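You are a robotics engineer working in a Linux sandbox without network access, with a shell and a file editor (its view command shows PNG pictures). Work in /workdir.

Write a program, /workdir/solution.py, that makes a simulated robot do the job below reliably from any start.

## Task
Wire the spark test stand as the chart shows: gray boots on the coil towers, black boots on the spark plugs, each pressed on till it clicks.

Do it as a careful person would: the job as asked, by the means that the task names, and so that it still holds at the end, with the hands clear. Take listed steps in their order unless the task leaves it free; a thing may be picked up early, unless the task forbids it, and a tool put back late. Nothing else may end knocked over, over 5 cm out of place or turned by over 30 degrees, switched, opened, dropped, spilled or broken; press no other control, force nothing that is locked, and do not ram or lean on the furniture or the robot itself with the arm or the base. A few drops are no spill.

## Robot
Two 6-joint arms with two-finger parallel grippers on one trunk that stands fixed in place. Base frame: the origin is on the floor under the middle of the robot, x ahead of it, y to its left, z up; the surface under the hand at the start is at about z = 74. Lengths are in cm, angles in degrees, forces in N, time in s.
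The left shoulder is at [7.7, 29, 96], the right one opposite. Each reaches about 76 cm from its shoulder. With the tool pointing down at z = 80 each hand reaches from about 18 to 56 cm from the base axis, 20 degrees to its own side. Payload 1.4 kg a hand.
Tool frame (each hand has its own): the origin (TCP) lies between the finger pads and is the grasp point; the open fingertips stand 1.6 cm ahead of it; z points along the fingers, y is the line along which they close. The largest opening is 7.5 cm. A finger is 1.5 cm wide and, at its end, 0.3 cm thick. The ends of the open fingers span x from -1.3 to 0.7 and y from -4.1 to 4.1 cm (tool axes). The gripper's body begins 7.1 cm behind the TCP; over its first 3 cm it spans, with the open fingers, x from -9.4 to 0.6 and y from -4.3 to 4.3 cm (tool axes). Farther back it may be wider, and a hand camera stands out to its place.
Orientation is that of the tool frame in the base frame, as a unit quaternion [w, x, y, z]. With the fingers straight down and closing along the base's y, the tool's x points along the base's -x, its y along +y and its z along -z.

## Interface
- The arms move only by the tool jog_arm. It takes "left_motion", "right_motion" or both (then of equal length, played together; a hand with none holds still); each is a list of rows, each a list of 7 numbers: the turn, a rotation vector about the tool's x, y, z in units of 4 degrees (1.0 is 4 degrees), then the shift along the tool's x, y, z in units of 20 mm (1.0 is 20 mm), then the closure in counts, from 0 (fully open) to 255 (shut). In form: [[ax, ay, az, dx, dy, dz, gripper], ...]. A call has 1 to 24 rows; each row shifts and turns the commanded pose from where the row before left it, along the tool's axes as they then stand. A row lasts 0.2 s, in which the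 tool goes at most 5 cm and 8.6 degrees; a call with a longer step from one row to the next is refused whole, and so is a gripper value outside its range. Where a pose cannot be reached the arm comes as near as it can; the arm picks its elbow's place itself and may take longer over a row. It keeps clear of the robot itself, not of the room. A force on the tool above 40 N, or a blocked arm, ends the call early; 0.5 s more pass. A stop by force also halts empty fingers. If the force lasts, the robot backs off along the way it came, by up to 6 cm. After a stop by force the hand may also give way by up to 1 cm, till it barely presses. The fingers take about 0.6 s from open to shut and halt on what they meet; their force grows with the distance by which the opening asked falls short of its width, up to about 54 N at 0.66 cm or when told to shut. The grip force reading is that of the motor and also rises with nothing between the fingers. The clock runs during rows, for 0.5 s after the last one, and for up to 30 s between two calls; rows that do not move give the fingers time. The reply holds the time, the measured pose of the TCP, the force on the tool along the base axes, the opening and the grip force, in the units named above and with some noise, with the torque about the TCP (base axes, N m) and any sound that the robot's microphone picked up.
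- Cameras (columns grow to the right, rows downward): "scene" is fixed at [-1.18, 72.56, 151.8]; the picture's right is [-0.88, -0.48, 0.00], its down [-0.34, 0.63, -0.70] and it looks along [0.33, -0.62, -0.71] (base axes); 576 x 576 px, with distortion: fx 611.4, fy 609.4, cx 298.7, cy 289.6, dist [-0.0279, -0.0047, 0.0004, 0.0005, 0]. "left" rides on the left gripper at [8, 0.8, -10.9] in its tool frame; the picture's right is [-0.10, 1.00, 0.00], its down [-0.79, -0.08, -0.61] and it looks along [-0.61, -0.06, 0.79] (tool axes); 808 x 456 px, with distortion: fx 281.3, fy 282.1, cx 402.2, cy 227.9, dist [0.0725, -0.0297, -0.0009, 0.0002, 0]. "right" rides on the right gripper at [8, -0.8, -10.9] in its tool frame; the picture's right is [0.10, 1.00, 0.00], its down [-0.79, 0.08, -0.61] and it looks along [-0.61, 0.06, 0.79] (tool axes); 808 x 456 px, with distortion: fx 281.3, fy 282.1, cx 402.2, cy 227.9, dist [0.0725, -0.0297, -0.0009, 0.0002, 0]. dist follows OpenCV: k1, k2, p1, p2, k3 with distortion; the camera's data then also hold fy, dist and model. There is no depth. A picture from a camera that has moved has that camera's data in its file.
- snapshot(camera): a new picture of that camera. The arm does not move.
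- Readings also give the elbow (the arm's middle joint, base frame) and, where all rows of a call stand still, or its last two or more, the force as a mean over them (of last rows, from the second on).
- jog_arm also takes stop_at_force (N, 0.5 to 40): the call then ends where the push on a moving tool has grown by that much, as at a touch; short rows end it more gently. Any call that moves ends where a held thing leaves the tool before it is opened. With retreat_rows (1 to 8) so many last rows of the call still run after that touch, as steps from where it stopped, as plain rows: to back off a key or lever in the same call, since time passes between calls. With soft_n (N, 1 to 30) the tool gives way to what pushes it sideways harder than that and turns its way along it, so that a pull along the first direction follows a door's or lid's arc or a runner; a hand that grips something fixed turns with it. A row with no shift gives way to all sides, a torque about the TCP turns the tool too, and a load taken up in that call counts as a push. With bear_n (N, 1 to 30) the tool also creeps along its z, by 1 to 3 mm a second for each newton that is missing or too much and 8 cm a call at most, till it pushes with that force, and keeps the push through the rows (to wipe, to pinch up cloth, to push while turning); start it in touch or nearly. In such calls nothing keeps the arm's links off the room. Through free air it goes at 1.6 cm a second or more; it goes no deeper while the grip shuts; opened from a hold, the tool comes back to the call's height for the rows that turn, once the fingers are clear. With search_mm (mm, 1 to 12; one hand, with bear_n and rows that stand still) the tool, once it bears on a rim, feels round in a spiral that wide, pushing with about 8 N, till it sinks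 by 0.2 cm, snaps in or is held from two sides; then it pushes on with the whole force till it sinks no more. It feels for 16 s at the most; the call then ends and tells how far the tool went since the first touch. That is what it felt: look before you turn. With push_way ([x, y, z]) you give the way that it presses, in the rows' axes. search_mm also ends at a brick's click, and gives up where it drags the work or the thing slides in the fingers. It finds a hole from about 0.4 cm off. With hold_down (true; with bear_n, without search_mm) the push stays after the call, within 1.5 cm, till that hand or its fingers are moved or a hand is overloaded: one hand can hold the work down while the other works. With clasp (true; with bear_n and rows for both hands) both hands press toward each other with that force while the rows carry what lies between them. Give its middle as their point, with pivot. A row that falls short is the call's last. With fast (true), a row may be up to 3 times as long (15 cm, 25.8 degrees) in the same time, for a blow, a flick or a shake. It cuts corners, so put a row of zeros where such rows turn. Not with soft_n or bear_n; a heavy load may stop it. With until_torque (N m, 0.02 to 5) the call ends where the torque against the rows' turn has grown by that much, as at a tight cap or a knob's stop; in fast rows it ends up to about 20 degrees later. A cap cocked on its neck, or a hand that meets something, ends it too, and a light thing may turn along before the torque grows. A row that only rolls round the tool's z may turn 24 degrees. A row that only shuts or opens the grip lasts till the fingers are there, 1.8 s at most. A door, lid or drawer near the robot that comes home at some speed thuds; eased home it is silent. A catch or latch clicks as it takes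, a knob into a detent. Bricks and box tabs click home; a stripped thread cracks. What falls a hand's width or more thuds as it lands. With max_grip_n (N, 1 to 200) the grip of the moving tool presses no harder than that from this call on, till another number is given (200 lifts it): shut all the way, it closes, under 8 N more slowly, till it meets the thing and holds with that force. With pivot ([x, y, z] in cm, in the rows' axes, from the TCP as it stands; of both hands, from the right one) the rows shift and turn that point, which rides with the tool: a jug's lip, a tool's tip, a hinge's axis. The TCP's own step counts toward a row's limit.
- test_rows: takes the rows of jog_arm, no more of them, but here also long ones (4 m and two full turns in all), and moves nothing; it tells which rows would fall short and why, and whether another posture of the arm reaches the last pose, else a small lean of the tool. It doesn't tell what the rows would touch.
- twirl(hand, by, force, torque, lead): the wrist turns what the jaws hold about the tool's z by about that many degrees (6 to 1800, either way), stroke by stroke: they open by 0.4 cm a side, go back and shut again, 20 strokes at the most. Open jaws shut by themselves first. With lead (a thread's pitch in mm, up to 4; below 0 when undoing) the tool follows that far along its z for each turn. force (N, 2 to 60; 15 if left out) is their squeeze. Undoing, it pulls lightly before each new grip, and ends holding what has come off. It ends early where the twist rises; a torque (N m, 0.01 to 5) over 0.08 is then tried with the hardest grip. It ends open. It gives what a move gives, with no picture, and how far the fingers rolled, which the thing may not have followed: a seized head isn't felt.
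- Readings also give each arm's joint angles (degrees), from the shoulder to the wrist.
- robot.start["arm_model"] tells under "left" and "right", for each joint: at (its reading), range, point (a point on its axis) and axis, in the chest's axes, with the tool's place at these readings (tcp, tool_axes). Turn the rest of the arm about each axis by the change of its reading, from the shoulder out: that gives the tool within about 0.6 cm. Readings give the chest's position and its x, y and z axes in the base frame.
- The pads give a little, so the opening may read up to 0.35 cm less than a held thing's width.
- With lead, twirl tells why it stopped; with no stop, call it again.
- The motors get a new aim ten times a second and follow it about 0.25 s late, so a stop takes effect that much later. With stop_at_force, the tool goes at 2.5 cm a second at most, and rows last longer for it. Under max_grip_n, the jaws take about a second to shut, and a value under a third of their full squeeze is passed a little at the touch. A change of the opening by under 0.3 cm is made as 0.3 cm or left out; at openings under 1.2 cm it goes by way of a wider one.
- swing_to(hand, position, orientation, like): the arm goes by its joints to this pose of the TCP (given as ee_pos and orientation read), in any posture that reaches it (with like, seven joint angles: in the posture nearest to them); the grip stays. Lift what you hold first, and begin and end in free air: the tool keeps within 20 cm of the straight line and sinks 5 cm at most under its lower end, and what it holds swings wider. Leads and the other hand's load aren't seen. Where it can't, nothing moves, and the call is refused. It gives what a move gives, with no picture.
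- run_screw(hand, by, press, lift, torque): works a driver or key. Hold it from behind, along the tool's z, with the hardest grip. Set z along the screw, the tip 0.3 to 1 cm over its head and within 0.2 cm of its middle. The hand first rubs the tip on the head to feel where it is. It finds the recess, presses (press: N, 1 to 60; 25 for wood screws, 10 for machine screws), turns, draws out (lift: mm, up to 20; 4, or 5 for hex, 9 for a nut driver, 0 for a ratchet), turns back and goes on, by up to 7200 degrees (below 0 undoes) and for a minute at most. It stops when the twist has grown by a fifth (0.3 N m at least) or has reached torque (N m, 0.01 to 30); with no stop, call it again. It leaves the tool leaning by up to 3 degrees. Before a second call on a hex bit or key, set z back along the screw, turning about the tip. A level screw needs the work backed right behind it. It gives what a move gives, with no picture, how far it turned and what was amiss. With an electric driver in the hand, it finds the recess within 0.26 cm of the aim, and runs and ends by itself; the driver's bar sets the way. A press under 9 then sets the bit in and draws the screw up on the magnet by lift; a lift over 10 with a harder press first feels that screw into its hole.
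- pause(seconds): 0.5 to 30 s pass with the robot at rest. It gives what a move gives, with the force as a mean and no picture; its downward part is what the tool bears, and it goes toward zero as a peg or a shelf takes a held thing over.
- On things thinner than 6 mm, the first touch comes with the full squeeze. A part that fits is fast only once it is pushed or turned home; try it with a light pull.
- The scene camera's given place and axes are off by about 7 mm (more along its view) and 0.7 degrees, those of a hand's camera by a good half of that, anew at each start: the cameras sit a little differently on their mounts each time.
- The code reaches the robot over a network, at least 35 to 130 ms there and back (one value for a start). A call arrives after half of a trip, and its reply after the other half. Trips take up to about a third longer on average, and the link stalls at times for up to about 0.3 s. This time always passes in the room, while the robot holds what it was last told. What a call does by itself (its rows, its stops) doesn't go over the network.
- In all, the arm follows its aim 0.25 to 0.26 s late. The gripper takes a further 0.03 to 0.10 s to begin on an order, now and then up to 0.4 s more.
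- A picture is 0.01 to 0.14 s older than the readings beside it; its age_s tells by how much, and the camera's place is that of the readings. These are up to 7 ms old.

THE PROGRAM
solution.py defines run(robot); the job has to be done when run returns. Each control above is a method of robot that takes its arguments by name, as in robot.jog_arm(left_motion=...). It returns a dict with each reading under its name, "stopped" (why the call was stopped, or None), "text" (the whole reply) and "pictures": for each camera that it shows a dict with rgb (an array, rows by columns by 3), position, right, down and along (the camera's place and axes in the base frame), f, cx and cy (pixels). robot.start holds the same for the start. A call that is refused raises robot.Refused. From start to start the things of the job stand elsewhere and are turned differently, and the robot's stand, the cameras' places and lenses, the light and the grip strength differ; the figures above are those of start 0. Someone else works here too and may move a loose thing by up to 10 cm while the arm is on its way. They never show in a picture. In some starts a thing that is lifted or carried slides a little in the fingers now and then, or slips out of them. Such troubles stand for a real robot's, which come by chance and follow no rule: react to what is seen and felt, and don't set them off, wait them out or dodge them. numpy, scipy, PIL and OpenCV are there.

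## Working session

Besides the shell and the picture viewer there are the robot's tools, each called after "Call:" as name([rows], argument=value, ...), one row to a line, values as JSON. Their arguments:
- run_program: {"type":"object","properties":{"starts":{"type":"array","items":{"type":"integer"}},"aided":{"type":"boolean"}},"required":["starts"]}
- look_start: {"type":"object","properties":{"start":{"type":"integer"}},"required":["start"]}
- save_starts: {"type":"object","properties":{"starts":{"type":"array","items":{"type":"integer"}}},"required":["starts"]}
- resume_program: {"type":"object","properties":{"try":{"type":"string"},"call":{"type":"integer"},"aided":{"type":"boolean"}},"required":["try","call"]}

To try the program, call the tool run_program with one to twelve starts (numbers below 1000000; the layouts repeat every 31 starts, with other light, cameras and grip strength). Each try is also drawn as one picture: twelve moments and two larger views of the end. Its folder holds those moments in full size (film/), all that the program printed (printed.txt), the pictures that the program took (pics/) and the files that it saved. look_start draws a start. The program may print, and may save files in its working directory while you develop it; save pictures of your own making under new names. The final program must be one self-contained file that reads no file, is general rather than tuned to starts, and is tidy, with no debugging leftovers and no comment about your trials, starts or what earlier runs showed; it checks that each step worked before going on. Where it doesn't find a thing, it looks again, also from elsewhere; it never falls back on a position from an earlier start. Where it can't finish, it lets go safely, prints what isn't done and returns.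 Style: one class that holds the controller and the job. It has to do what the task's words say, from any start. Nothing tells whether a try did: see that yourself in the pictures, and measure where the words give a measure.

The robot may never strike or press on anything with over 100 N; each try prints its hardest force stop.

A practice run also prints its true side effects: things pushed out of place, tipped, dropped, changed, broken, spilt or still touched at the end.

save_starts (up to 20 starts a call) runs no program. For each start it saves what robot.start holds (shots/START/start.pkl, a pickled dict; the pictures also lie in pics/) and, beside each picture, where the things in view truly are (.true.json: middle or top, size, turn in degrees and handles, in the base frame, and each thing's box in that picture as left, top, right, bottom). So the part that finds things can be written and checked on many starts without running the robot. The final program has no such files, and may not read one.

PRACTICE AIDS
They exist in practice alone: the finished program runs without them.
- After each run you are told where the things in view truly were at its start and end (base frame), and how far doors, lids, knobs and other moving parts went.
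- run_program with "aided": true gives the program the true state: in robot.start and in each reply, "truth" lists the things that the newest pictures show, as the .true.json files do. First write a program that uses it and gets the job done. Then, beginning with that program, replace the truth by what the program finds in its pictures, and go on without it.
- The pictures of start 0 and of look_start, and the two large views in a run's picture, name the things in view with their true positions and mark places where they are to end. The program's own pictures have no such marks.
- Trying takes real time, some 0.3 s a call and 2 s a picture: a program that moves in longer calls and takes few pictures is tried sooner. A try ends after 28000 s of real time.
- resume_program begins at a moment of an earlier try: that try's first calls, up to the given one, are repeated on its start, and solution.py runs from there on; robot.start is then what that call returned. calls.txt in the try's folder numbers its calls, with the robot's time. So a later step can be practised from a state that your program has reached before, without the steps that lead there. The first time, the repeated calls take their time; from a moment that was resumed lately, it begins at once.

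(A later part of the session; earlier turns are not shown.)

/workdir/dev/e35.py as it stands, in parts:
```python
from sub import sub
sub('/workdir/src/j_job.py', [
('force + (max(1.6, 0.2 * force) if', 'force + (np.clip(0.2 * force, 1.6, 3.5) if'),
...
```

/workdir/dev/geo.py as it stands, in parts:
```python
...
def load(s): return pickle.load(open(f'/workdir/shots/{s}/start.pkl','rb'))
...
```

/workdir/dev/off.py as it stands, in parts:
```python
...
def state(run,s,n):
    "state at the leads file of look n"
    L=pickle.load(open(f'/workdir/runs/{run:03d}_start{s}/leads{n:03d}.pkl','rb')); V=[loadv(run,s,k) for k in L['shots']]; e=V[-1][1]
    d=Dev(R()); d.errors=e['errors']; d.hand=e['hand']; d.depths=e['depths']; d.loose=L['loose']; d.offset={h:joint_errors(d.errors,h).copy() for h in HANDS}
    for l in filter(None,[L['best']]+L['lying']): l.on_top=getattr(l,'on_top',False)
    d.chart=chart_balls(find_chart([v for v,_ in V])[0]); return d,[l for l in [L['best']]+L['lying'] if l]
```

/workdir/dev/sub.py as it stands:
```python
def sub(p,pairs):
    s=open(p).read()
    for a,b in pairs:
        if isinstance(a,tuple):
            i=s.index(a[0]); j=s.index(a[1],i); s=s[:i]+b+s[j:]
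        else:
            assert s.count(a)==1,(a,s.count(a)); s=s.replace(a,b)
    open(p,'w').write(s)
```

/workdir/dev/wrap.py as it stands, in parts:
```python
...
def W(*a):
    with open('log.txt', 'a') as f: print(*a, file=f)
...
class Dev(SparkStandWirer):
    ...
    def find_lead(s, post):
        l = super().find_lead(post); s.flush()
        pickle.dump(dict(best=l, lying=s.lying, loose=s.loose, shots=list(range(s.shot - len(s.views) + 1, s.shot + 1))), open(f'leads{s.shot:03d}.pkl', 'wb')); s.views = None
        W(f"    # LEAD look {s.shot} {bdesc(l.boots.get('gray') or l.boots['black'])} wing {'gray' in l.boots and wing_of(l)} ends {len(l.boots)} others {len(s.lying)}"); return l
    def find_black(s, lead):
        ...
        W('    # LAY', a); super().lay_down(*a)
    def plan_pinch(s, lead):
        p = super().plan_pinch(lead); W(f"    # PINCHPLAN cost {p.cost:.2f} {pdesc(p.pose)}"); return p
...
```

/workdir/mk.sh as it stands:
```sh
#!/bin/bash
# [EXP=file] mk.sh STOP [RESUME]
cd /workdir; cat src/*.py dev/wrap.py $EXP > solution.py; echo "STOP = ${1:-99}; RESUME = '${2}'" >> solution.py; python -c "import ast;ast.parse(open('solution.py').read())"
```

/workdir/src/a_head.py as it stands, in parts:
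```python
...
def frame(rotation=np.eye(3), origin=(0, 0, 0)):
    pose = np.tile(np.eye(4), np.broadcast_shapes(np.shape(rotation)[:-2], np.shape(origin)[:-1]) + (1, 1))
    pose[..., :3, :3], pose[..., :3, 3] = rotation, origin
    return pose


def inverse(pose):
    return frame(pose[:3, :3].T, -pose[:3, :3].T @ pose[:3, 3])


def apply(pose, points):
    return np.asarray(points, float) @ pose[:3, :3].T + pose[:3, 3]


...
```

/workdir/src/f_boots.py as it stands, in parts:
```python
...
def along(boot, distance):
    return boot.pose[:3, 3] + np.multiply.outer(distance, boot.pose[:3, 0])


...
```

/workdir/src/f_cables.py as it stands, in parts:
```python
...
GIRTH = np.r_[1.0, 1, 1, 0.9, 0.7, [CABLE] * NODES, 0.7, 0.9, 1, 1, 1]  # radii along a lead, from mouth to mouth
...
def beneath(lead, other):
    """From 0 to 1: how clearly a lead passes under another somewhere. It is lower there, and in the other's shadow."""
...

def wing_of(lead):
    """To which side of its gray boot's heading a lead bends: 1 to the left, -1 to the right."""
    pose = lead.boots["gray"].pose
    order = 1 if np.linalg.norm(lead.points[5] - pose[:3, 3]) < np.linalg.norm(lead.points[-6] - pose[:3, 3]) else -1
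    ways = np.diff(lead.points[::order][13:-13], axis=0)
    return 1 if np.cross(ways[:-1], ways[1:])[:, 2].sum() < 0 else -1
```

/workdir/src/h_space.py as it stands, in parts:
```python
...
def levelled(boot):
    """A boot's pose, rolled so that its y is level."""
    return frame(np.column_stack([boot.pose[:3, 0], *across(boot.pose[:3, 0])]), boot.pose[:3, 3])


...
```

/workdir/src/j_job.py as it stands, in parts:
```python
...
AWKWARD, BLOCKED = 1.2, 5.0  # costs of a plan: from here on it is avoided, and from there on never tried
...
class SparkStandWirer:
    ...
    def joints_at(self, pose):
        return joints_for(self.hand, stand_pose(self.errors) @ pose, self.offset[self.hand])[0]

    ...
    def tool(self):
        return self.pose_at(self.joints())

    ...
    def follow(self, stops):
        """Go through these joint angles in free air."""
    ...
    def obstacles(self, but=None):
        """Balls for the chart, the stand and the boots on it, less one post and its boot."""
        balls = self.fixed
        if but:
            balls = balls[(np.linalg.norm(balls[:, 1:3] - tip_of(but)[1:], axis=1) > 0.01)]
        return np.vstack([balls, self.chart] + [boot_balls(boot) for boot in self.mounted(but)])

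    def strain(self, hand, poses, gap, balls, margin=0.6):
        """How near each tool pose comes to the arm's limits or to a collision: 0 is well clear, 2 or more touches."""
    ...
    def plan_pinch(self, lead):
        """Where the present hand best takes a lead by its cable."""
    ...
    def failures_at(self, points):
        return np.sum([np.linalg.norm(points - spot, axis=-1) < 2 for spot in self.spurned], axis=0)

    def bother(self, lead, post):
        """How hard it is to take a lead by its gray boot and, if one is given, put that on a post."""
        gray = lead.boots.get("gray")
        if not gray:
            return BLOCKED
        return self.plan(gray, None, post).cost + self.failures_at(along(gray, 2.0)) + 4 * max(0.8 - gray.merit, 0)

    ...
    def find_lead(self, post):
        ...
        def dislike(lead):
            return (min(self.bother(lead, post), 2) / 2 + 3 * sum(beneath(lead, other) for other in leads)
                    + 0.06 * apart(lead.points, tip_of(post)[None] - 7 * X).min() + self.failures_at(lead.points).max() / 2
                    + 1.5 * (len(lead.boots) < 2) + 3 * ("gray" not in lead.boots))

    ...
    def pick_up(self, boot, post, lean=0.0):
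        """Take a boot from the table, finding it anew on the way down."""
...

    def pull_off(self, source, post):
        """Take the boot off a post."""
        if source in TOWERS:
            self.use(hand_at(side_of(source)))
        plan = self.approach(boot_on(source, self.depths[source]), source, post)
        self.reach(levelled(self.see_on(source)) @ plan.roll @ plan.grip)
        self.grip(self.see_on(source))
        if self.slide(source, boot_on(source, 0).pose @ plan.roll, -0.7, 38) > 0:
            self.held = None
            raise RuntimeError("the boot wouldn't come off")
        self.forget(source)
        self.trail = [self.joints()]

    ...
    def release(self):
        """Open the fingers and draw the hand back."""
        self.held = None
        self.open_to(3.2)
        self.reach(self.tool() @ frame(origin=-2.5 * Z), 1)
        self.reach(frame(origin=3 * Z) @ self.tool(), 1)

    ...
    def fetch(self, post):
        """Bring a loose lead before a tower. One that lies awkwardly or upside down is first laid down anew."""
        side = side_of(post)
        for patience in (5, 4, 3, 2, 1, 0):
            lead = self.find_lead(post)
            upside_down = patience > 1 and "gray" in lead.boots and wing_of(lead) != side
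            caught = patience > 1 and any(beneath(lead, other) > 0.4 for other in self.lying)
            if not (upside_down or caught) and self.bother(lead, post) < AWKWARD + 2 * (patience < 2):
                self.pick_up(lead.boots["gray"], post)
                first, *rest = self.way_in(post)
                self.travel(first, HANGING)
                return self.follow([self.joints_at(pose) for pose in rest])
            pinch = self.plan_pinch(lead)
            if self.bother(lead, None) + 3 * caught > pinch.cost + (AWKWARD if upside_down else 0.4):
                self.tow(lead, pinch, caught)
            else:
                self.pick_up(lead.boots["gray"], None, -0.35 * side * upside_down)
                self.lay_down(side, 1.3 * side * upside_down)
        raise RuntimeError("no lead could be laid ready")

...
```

View /workdir/dev/z.png

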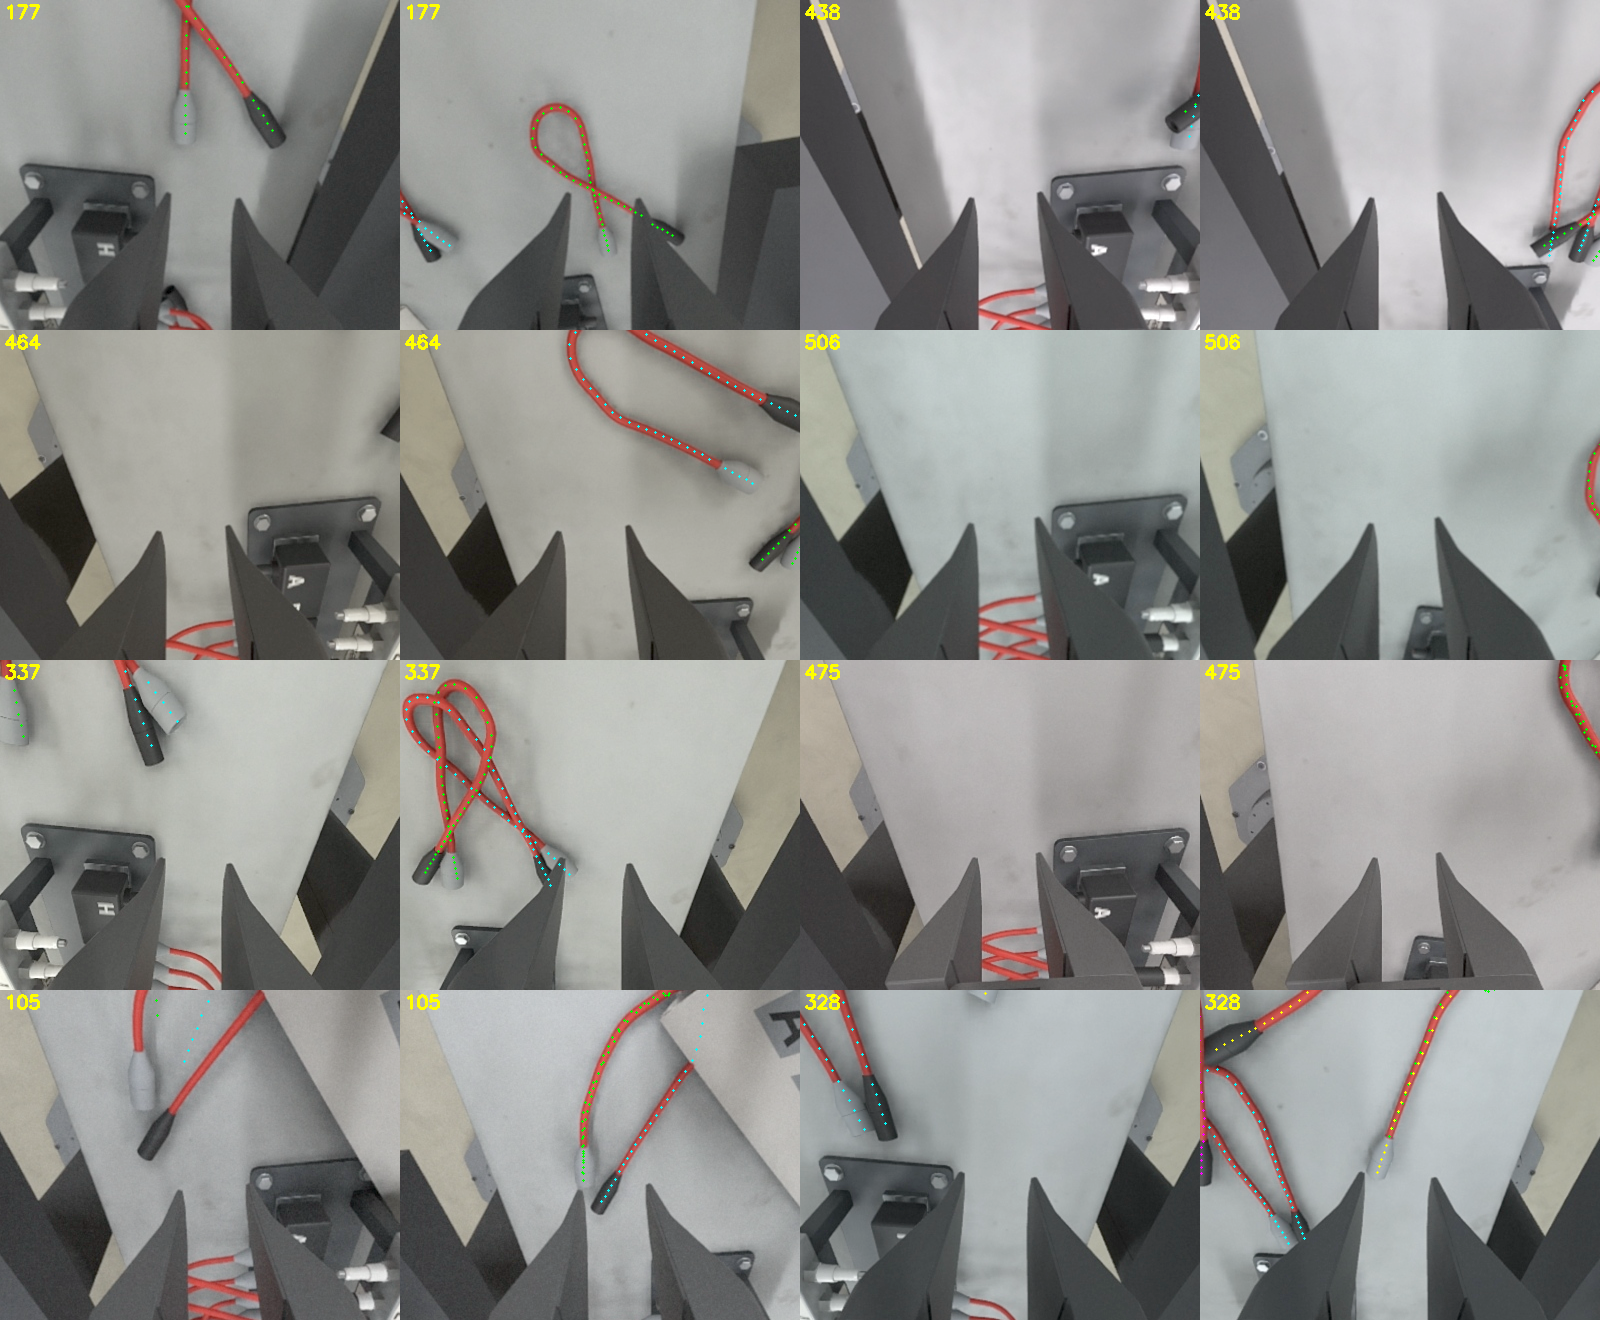

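```bash
cd /workdir; cat > /tmp/ed.py <<'E'
import sys; sys.path.insert(0,'/workdir/dev')
from sub import sub
s=open('/workdir/src/f_cables.py').read()
s=s[:s.index('def wing_of(lead):')]+'''def seen_from_gray(lead):
    """A lead's points in the frame of its gray boot, beginning with that one."""
    points = apply(inverse(levelled(lead.boots["gray"])), lead.points)
    return points if np.linalg.norm(points[5]) < np.linalg.norm(points[-6]) else points[::-1]


def wing_of(lead):
    """To which side of its gray boot's heading a lead bends: 1 to the left, -1 to the right."""
    ways = np.diff(seen_from_gray(lead)[13:-13], axis=0)
    return 1 if np.cross(ways[:-1], ways[1:])[:, 2].sum() < 0 else -1


def is_crossed(lead):
    """Whether a lead's two ends lie across each other."""
    return "gray" in lead.boots and wing_of(lead) * seen_from_gray(lead)[-4, 1] < 1.0
'''
open('/workdir/src/f_cables.py','w').write(s)
sub('/workdir/src/j_job.py',[
('''            caught = patience > 1 and any(beneath(lead, other) > 0.4 for other in self.lying)
''','''            caught = patience > 1 and (is_crossed(lead) or any(beneath(lead, other) > 0.4 for other in self.lying))
'''),
('''        """Bring a loose lead before a tower. One that lies awkwardly or upside down is first laid down anew."""''',
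'''        """Bring a loose lead before a tower. One that lies awkwardly, tangled or upside down is first laid down anew."""'''),
('''self.failures_at(lead.points).max() / 2
                    + 1.5 * (len(lead.boots) < 2) + 3 * ("gray" not in lead.boots))''','''self.failures_at(lead.points).max() / 2
                    + 0.5 * is_crossed(lead) + 1.5 * (len(lead.boots) < 2) + 3 * ("gray" not in lead.boots))''')])
sub('/workdir/dev/wrap.py',[("ends {len(l.boots)} others","crossed {is_crossed(l)} ends {len(l.boots)} others")])
E
python /tmp/ed.py; ./mk.sh 99; cat > dev/t74.py <<'E'
exec(open('/workdir/dev/off.py').read())
import glob,re
R=[];N=0
for f in sorted(glob.glob('/workdir/runs/03[345]_*/leads*.pkl')):
    L=pickle.load(open(f,'rb')); N+=1
    if is_crossed(L['best']): print(f[14:],len(L['best'].boots),wing_of(L['best']),round(wing_of(L['best'])*seen_from_gray(L['best'])[-4,1],1))
print(N)
E
python dev/t74.py;  python dev/smoke.py 23 12 8 31 2>&1 | tail -8
```

```text
033_start437/leads149.pkl 2 1 -1.6
033_start437/leads155.pkl 2 1 -1.6
033_start438/leads174.pkl 2 1 -5.8
033_start456/leads083.pkl 2 1 -1.7
033_start461/leads062.pkl 2 -1 0.0
033_start461/leads097.pkl 1 -1 0.5
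033_start461/leads102.pkl 2 1 -1.9
033_start464/leads150.pkl 2 1 -1.9
034_start475/leads156.pkl 2 -1 -1.8
034_start475/leads186.pkl 2 -1 -1.8
034_start475/leads191.pkl 2 -1 -1.7
034_start475/leads198.pkl 2 -1 -1.6
034_start475/leads203.pkl 2 1 0.0
034_start477/leads188.pkl 2 -1 -1.7
034_start477/leads193.pkl 2 -1 -1.8
034_start477/leads230.pkl 2 -1 -0.0
034_start486/leads179.pkl 2 -1 -2.1
034_start487/leads220.pkl 2 1 -2.0
035_start506/leads179.pkl 1 1 -1.4
035_start507/leads046.pkl 2 1 -1.6
035_start507/leads073.pkl 2 1 -1.5
035_start516/leads192.pkl 2 1 -2.5
035_start516/leads216.pkl 2 1 -1.6
035_start516/leads222.pkl 2 1 -1.5
035_start516/leads229.pkl 2 1 -1.7
035_start516/leads236.pkl 2 1 -1.8
035_start516/leads243.pkl 2 1 -1.7
035_start516/leads250.pkl 2 1 -1.7
035_start518/leads106.pkl 1 1 -1.3
035_start518/leads113.pkl 1 1 -1.0
035_start518/leads121.pkl 2 1 -2.1
035_start518/leads127.pkl 1 1 -0.1
035_start518/leads135.pkl 1 1 -0.1
035_start518/leads141.pkl 2 1 -3.0
035_start524/leads221.pkl 2 1 -1.6
035_start524/leads228.pkl 2 1 -2.2
459
    # PINCH look 1
    # PINCHPLAN cost 0.77 [27.58 24.21  1.77] y44 l0 p12
    # PINCH look 1
    # LAY (1, 1.3)
    # NOTE c0 look 0 None
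== op 3 inspect look 1
    # INSPECT 
[('A', 'A'), ('A', '3'), ('B', 'B'), ('B', '2'), ('C', 'C'), ('C', '1'), ('D', 'D'), ('D', '6'), ('E', 'E'), ('E', '4'), ('F', 'F'), ('F', '7'), ('G', 'G'), ('G', '8'), ('H', 'H'), ('H', '5')]
```

```bash
cd /workdir; for a in 034_start475:186 033_start437:149 035_start507:46 035_start507:73 033_start456:83 035_start518:106 033_start461:97 034_start477:188 034_start486:179; do r=${a%:*}; n=${a#*:}; echo "-- $a"; grep "#\|== op\|follow" runs/$r/log.txt | sed -n "/LEAD look $n /,/== op/p" | grep -v PINCHPLAN | cut -c1-130 | head -30; done
```

```text
-- 034_start475:186
    # LEAD look 186 g[13.26 32.06  1.07] yaw-101 up2 m0.67 wing -1 ends 2 others 0
    # PINCH look 187
    follow c883 [ 7.77 44.76  4.17] y-48 l0 p-0 F [1.3, -0.4, -1.1] gap 0.58
    follow c884 [13.77 46.8   2.73] y-33 l0 p-0 F [2.4, 0.4, 0.9] gap 0.58
    # LEAD look 191 g[21.92 35.91  1.04] yaw-84 up2 m0.70 wing -1 ends 2 others 0
    # NOTE c904 look 194 the fingers didn't shut on the boot alone
== op 19 A->A c908 t1340 real 2565
-- 033_start437:149
    # LEAD look 149 g[  5.04 -24.14   0.81] yaw134 up1 m0.92 wing 1 ends 2 others 0
    # NOTE c670 look 151 the boot isn't where it was seen
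== op 13 H->H c672 t1116 real 2171
-- 035_start507:46
    # LEAD look 46 g[  7.26 -22.8    0.76] yaw111 up-0 m1.00 wing 1 ends 2 others 2
    # PINCH look 47
    follow c199 [ 11.06 -35.41   3.73] y-73 l-0 p-0 F [2.0, 0.5, -2.9] gap 0.59
    follow c200 [ 13.12 -43.39   2.42] y-73 l0 p-0 F [-1.1, -0.5, 1.2] gap 0.59
    # LEAD look 53 g[ 15.61 -19.13   0.74] yaw97 up-0 m1.04 wing -1 ends 2 others 2
    follow c227 [ 15.78 -19.43   5.62] y96 l1 p45 F [-4.3, -2.9, -0.5] gap 1.22
    follow c228 [ -6.04 -26.05  24.67] y57 l-0 p45 F [2.6, 1.7, 1.0] gap 1.22
    follow c229 [-4.8  -9.99 10.08] y33 l-0 p45 F [-0.8, 0.5, 1.3] gap 1.22
    follow c230 [-2.42 -6.17  4.87] y-0 l7 p45 F [-0.5, 0.5, 0.9] gap 1.74
== op 5 F->5 c255 t410 real 804
-- 035_start507:73
    # LEAD look 73 g[  9.77 -30.87   0.81] yaw112 up-1 m0.96 wing 1 ends 2 others 1
    follow c320 [  9.9  -30.18   6.17] y112 l7 p8 F [-4.2, -4.7, -0.8] gap 1.22
    # LAY (-1, -1.3)
    follow c322 [ 12.22 -40.9   23.81] y44 l-74 p11 F [0.4, 0.2, 0.4] gap 1.22
    follow c323 [  4.5  -33.25   3.18] y45 l-74 p10 F [-0.1, -0.9, 1.0] gap 1.18
    # LEAD look 82 g[  7.77 -34.87   0.78] yaw40 up2 m1.04 wing -1 ends 2 others 1
    follow c346 [  7.49 -35.27   5.76] y38 l0 p27 F [-0.1, -0.3, -2.0] gap 1.22
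    follow c347 [ -6.4  -26.16  24.76] y57 l0 p27 F [1.8, 2.9, 1.4] gap 1.22
    follow c348 [ -6.26 -14.12   9.98] y33 l0 p27 F [2.6, 7.3, 0.4] gap 1.22
    follow c349 [ -3.58 -10.11   4.64] y0 l7 p27 F [2.4, 6.1, 0.5] gap 1.78
== op 7 G->6 c375 t597 real 1161
-- 033_start456:83
    # LEAD look 83 g[ 15.99 -29.81   0.96] yaw118 up1 m0.96 wing 1 ends 2 others 0
    follow c350 [ 16.34 -28.7    5.65] y-62 l-6 p7 F [0.0, -0.7, -1.6] gap 1.25
    # LAY (-1, -1.3)
    follow c352 [ 25.12 -40.12  23.64] y-134 l74 p4 F [1.0, 0.1, 2.4] gap 1.25
    follow c353 [ 16.89 -32.39   1.78] y-125 l71 p13 F [1.1, 0.2, 2.0] gap 1.25
    # LEAD look 90 g[ 17.56 -34.19   0.97] yaw49 up2 m1.01 wing -1 ends 2 others 0
    follow c374 [ 17.01 -34.48   5.65] y48 l0 p8 F [2.0, -0.7, 0.3] gap 1.21
    follow c375 [ -6.12 -26.52  24.88] y74 l0 p10 F [1.7, -2.0, 0.2] gap 1.21
    follow c377 [ -5.36 -18.09   4.94] y0 l0 p10 F [-0.6, 0.2, 0.0] gap 1.21
    follow c378 [ -3.54 -10.11   4.82] y0 l0 p11 F [0.5, -0.2, 2.2] gap 1.76
== op 9 G->6 c436 t728 real 1644
-- 035_start518:106
    # LEAD look 106 g[ 16.24 -30.13   1.04] yaw110 up1 m0.98 wing 1 ends 1 others 0
    # NOTE c466 look 109 the fingers didn't get down beside the boot
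== op 9 H->H c469 t707 real 1347
-- 033_start461:97
    # LEAD look 97 g[ 17.48 -33.75   0.69] yaw83 up4 m0.93 wing -1 ends 1 others 1
    # PINCH look 98
    follow c436 [ 15.99 -46.68   3.41] y-95 l-0 p-0 F [2.5, -0.5, -2.0] gap 0.54
    follow c437 [  8.   -44.83   9.37] y-95 l-0 p0 F [-0.6, 0.2, 0.2] gap 0.54
    follow c438 [  4.04 -44.44   1.93] y-95 l-0 p-0 F [0.5, 0.0, 1.5] gap 0.54
    # LEAD look 102 g[  7.41 -32.2    1.29] yaw76 up7 m0.74 wing 1 ends 2 others 0
    follow c460 [  8.34 -31.89   5.67] y80 l14 p6 F [0.0, 1.1, -1.6] gap 1.2
    # LAY (-1, -1.3)
    follow c462 [ 12.47 -44.61  23.37] y46 l-74 p-5 F [0.1, 0.5, 1.2] gap 1.2
    follow c463 [  4.72 -36.97   3.15] y46 l-74 p-4 F [0.3, -1.6, 2.4] gap 1.2
    # LEAD look 109 g[  8.2  -40.62   0.99] yaw47 up7 m1.03 wing 1 ends 1 others 1
    follow c486 [  9.39 -41.28   5.71] y48 l14 p3 F [0.1, 0.4, -2.9] gap 1.2
    # LAY (-1, -1.3)
    follow c488 [ 26.37 -36.85  23.23] y70 l-74 p-3 F [-0.1, -0.4, 0.8] gap 1.2
    follow c489 [ 16.04 -32.86   3.15] y71 l-74 p-4 F [0.3, 0.4, 2.9] gap 1.2
    # LEAD look 116 g[ 16.78 -32.14   0.75] yaw64 up1 m1.04 wing -1 ends 2 others 0
    follow c511 [ 17.01 -31.55   5.69] y64 l0 p21 F [1.0, -0.4, -1.5] gap 1.2
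    follow c512 [ -6.27 -25.71  24.53] y58 l-0 p23 F [2.2, -1.3, 1.6] gap 1.2
    follow c513 [ -5.88 -17.77   9.68] y34 l0 p23 F [0.0, 0.0, 0.5] gap 1.2
    follow c514 [ -3.5  -13.9    4.27] y0 l-0 p22 F [0.3, 0.5, 0.9] gap 1.8
== op 10 G->8 c543 t873 real 1567
-- 034_start477:188
    # LEAD look 188 g[ 8.34 41.31  1.01] yaw-149 up-1 m1.02 wing -1 ends 2 others 0
    # PINCH look 189
    # NOTE c893 look 189 the fingers missed the cable
== op 18 A->A c896 t1345 real 2484
-- 034_start486:179
    # LEAD look 179 g[ 6.72 23.7   0.93] yaw-55 up1 m1.03 wing -1 ends 2 others 0
    follow c852 [ 6.57 23.36  5.64] y-55 l0 p22 F [0.7, -0.7, -1.5] gap 1.25
    # LAY (1, 1.3)
    follow c854 [23.08 33.64 23.49] y-88 l74 p25 F [-1.5, -0.4, 0.3] gap 1.25
    follow c855 [12.19 33.62  3.31] y-90 l74 p23 F [1.0, 0.8, 1.3] gap 1.25
    # LEAD look 186 g[14.58 32.96  0.75] yaw-83 up2 m1.02 wing 1 ends 2 others 0
    follow c875 [14.42 32.54  5.56] y-84 l0 p21 F [0.7, 0.6, -3.0] gap 1.25
    follow c876 [-5.98 25.86 24.77] y-57 l0 p23 F [1.4, 1.2, 0.5] gap 1.25
    follow c877 [-6.03 17.88  9.79] y-34 l0 p22 F [0.2, 0.7, 2.5] gap 1.25
    follow c878 [-2.84 14.06  4.74] y-0 l-7 p24 F [0.4, 1.8, 2.0] gap 1.76
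== op 19 C->1 c907 t1294 real 2495
```

```bash
cd /workdir; cat > /tmp/ed.py <<'E'
import sys; sys.path.insert(0,'/workdir/dev')
from sub import sub
sub('/workdir/src/f_cables.py',[('''return "gray" in lead.boots and wing_of(lead) * seen''','''return len(lead.boots) == 2 and wing_of(lead) * seen''')])
sub('/workdir/src/j_job.py',[
('''            caught = patience > 1 and (is_crossed(lead) or any(beneath(lead, other) > 0.4 for other in self.lying))
            if not (upside_down or caught) and self.bother(lead, post) < AWKWARD + 2 * (patience < 2):
''','''            caught = patience > 1 and any(beneath(lead, other) > 0.4 for other in self.lying)
            crossed = patience > 2 and is_crossed(lead) and not (upside_down or caught)
            if crossed and self.uncross(lead):
                continue
            if not (upside_down or caught or crossed) and self.bother(lead, post) < AWKWARD + 2 * (patience < 2):
'''),
('''    def pull_off(self, source, post):''','''    def uncross(self, lead):
        """Lift a lead's black boot over the gray one to its own side; returns whether there was room for that."""
        black, aside = lead.boots["black"], wing_of(lead) * seen_from_gray(lead)[-4, 1]
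        shift = frame(origin=(4.5 - aside) * wing_of(lead) * levelled(lead.boots["gray"])[:3, 1])
        plan = self.plan(black, None, None)
        end = shift @ levelled(black) @ plan.roll @ plan.grip
        if plan.cost + self.strain(plan.hand, end, 3.2, self.obstacles()) + self.failures_at(along(black, 2.0)) > 2:
            return False
        self.pick_up(black, None)
        self.follow([self.joints_at(frame(origin=height * Z) @ shift @ self.tool()) for height in (0, -3)])
        self.release()
        return True

    def pull_off(self, source, post):''')])
sub('/workdir/dev/wrap.py',[("    def plan_pinch(s, lead):","    def uncross(s, lead):\n        r = super().uncross(lead); W('    # UNCROSS', r); return r\n    def plan_pinch(s, lead):")])
E
python /tmp/ed.py; ./mk.sh 99; cat > dev/t74.py <<'E'
exec(open('/workdir/dev/off.py').read())
for run,s,n in [(35,524,221),(35,524,228),(29,177,124),(33,438,174),(33,464,150),(31,337,77),(34,487,220)]:
    d,L=state(run,s,n); lead=L[0]; d.lying=L[1:]; d.cables=np.vstack([np.c_[l.points, GIRTH][5:-5] for l in L])
    d.pick_up=lambda *a:None; d.follow=lambda *a:None; d.release=lambda:None
    print(s,n,is_crossed(lead),d.uncross(lead))
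E
python dev/t74.py;  python dev/smoke.py 23 12 8 31 2>&1 | tail -3
```

```text
    plan b[ 9.84 22.97  1.08] yaw-83 up-1 m0.90 -> left cost 1.46 grip [ 3.43 -0.12  1.  ] y180 l-7 p-4 cpu 0.2
    # UNCROSS True
524 221 True True
    plan b[-5.34 26.44  0.66] yaw-130 up-5 m0.98 -> left cost 1.01 grip [ 3.43 -0.    1.01] y180 l0 p-4 cpu 0.2
    # UNCROSS True
524 228 True True
    plan b[ -9.92 -26.37   0.87] yaw134 up-4 m1.04 -> right cost 0.88 grip [ 3.02 -0.12  1.01] y180 l-7 p-10 cpu 0.1
    # UNCROSS True
177 124 True True
    plan b[11.12 26.22  2.16] yaw-147 up10 m0.94 -> left cost 1.53 grip [ 3.86 -0.32  0.79] y180 l-22 p22 cpu 0.2
    # UNCROSS True
438 174 True True
    plan b[13.03 27.4   0.62] yaw-118 up-0 m0.98 -> left cost 1.34 grip [ 3.01 -0.12  0.97] y0 l7 p5 cpu 0.2
    # UNCROSS False
464 150 True False
    plan b[ 12.57 -29.37   0.48] yaw54 up-5 m0.97 -> right cost 0.64 grip [2.74 0.   0.85] y-0 l0 p22 cpu 0.2
    # UNCROSS False
337 77 True False
    plan b[ 18.11 -29.05   0.35] yaw84 up3 m0.86 -> right cost 0.69 grip [3.17 0.12 1.  ] y-0 l-7 p-4 cpu 0.2
    # UNCROSS False
487 220 True False
== op 3 inspect look 1
    # INSPECT 
[('A', 'A'), ('A', '3'), ('B', 'B'), ('B', '2'), ('C', 'C'), ('C', '1'), ('D', 'D'), ('D', '6'), ('E', 'E'), ('E', '4'), ('F', 'F'), ('F', '7'), ('G', 'G'), ('G', '8'), ('H', 'H'), ('H', '5')]
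```

```bash
cd /workdir; cat > /tmp/ed.py <<'E'
import sys; sys.path.insert(0,'/workdir/dev')
from sub import sub
sub('/workdir/src/j_job.py',[
('''        end = shift @ levelled(black) @ plan.roll @ plan.grip
''','''        end = frame(origin=Z) @ shift @ levelled(black) @ plan.roll @ plan.grip
''')])
E
python /tmp/ed.py; ./mk.sh 99; python dev/t74.py | grep -v plan; cp -r src old/src_v37
```

```text
    # UNCROSS True
524 221 True True
    # UNCROSS True
524 228 True True
    # UNCROSS True
177 124 True True
    # UNCROSS True
438 174 True True
    # UNCROSS True
464 150 True True
    # UNCROSS True
337 77 True True
    # UNCROSS True
487 220 True True
```

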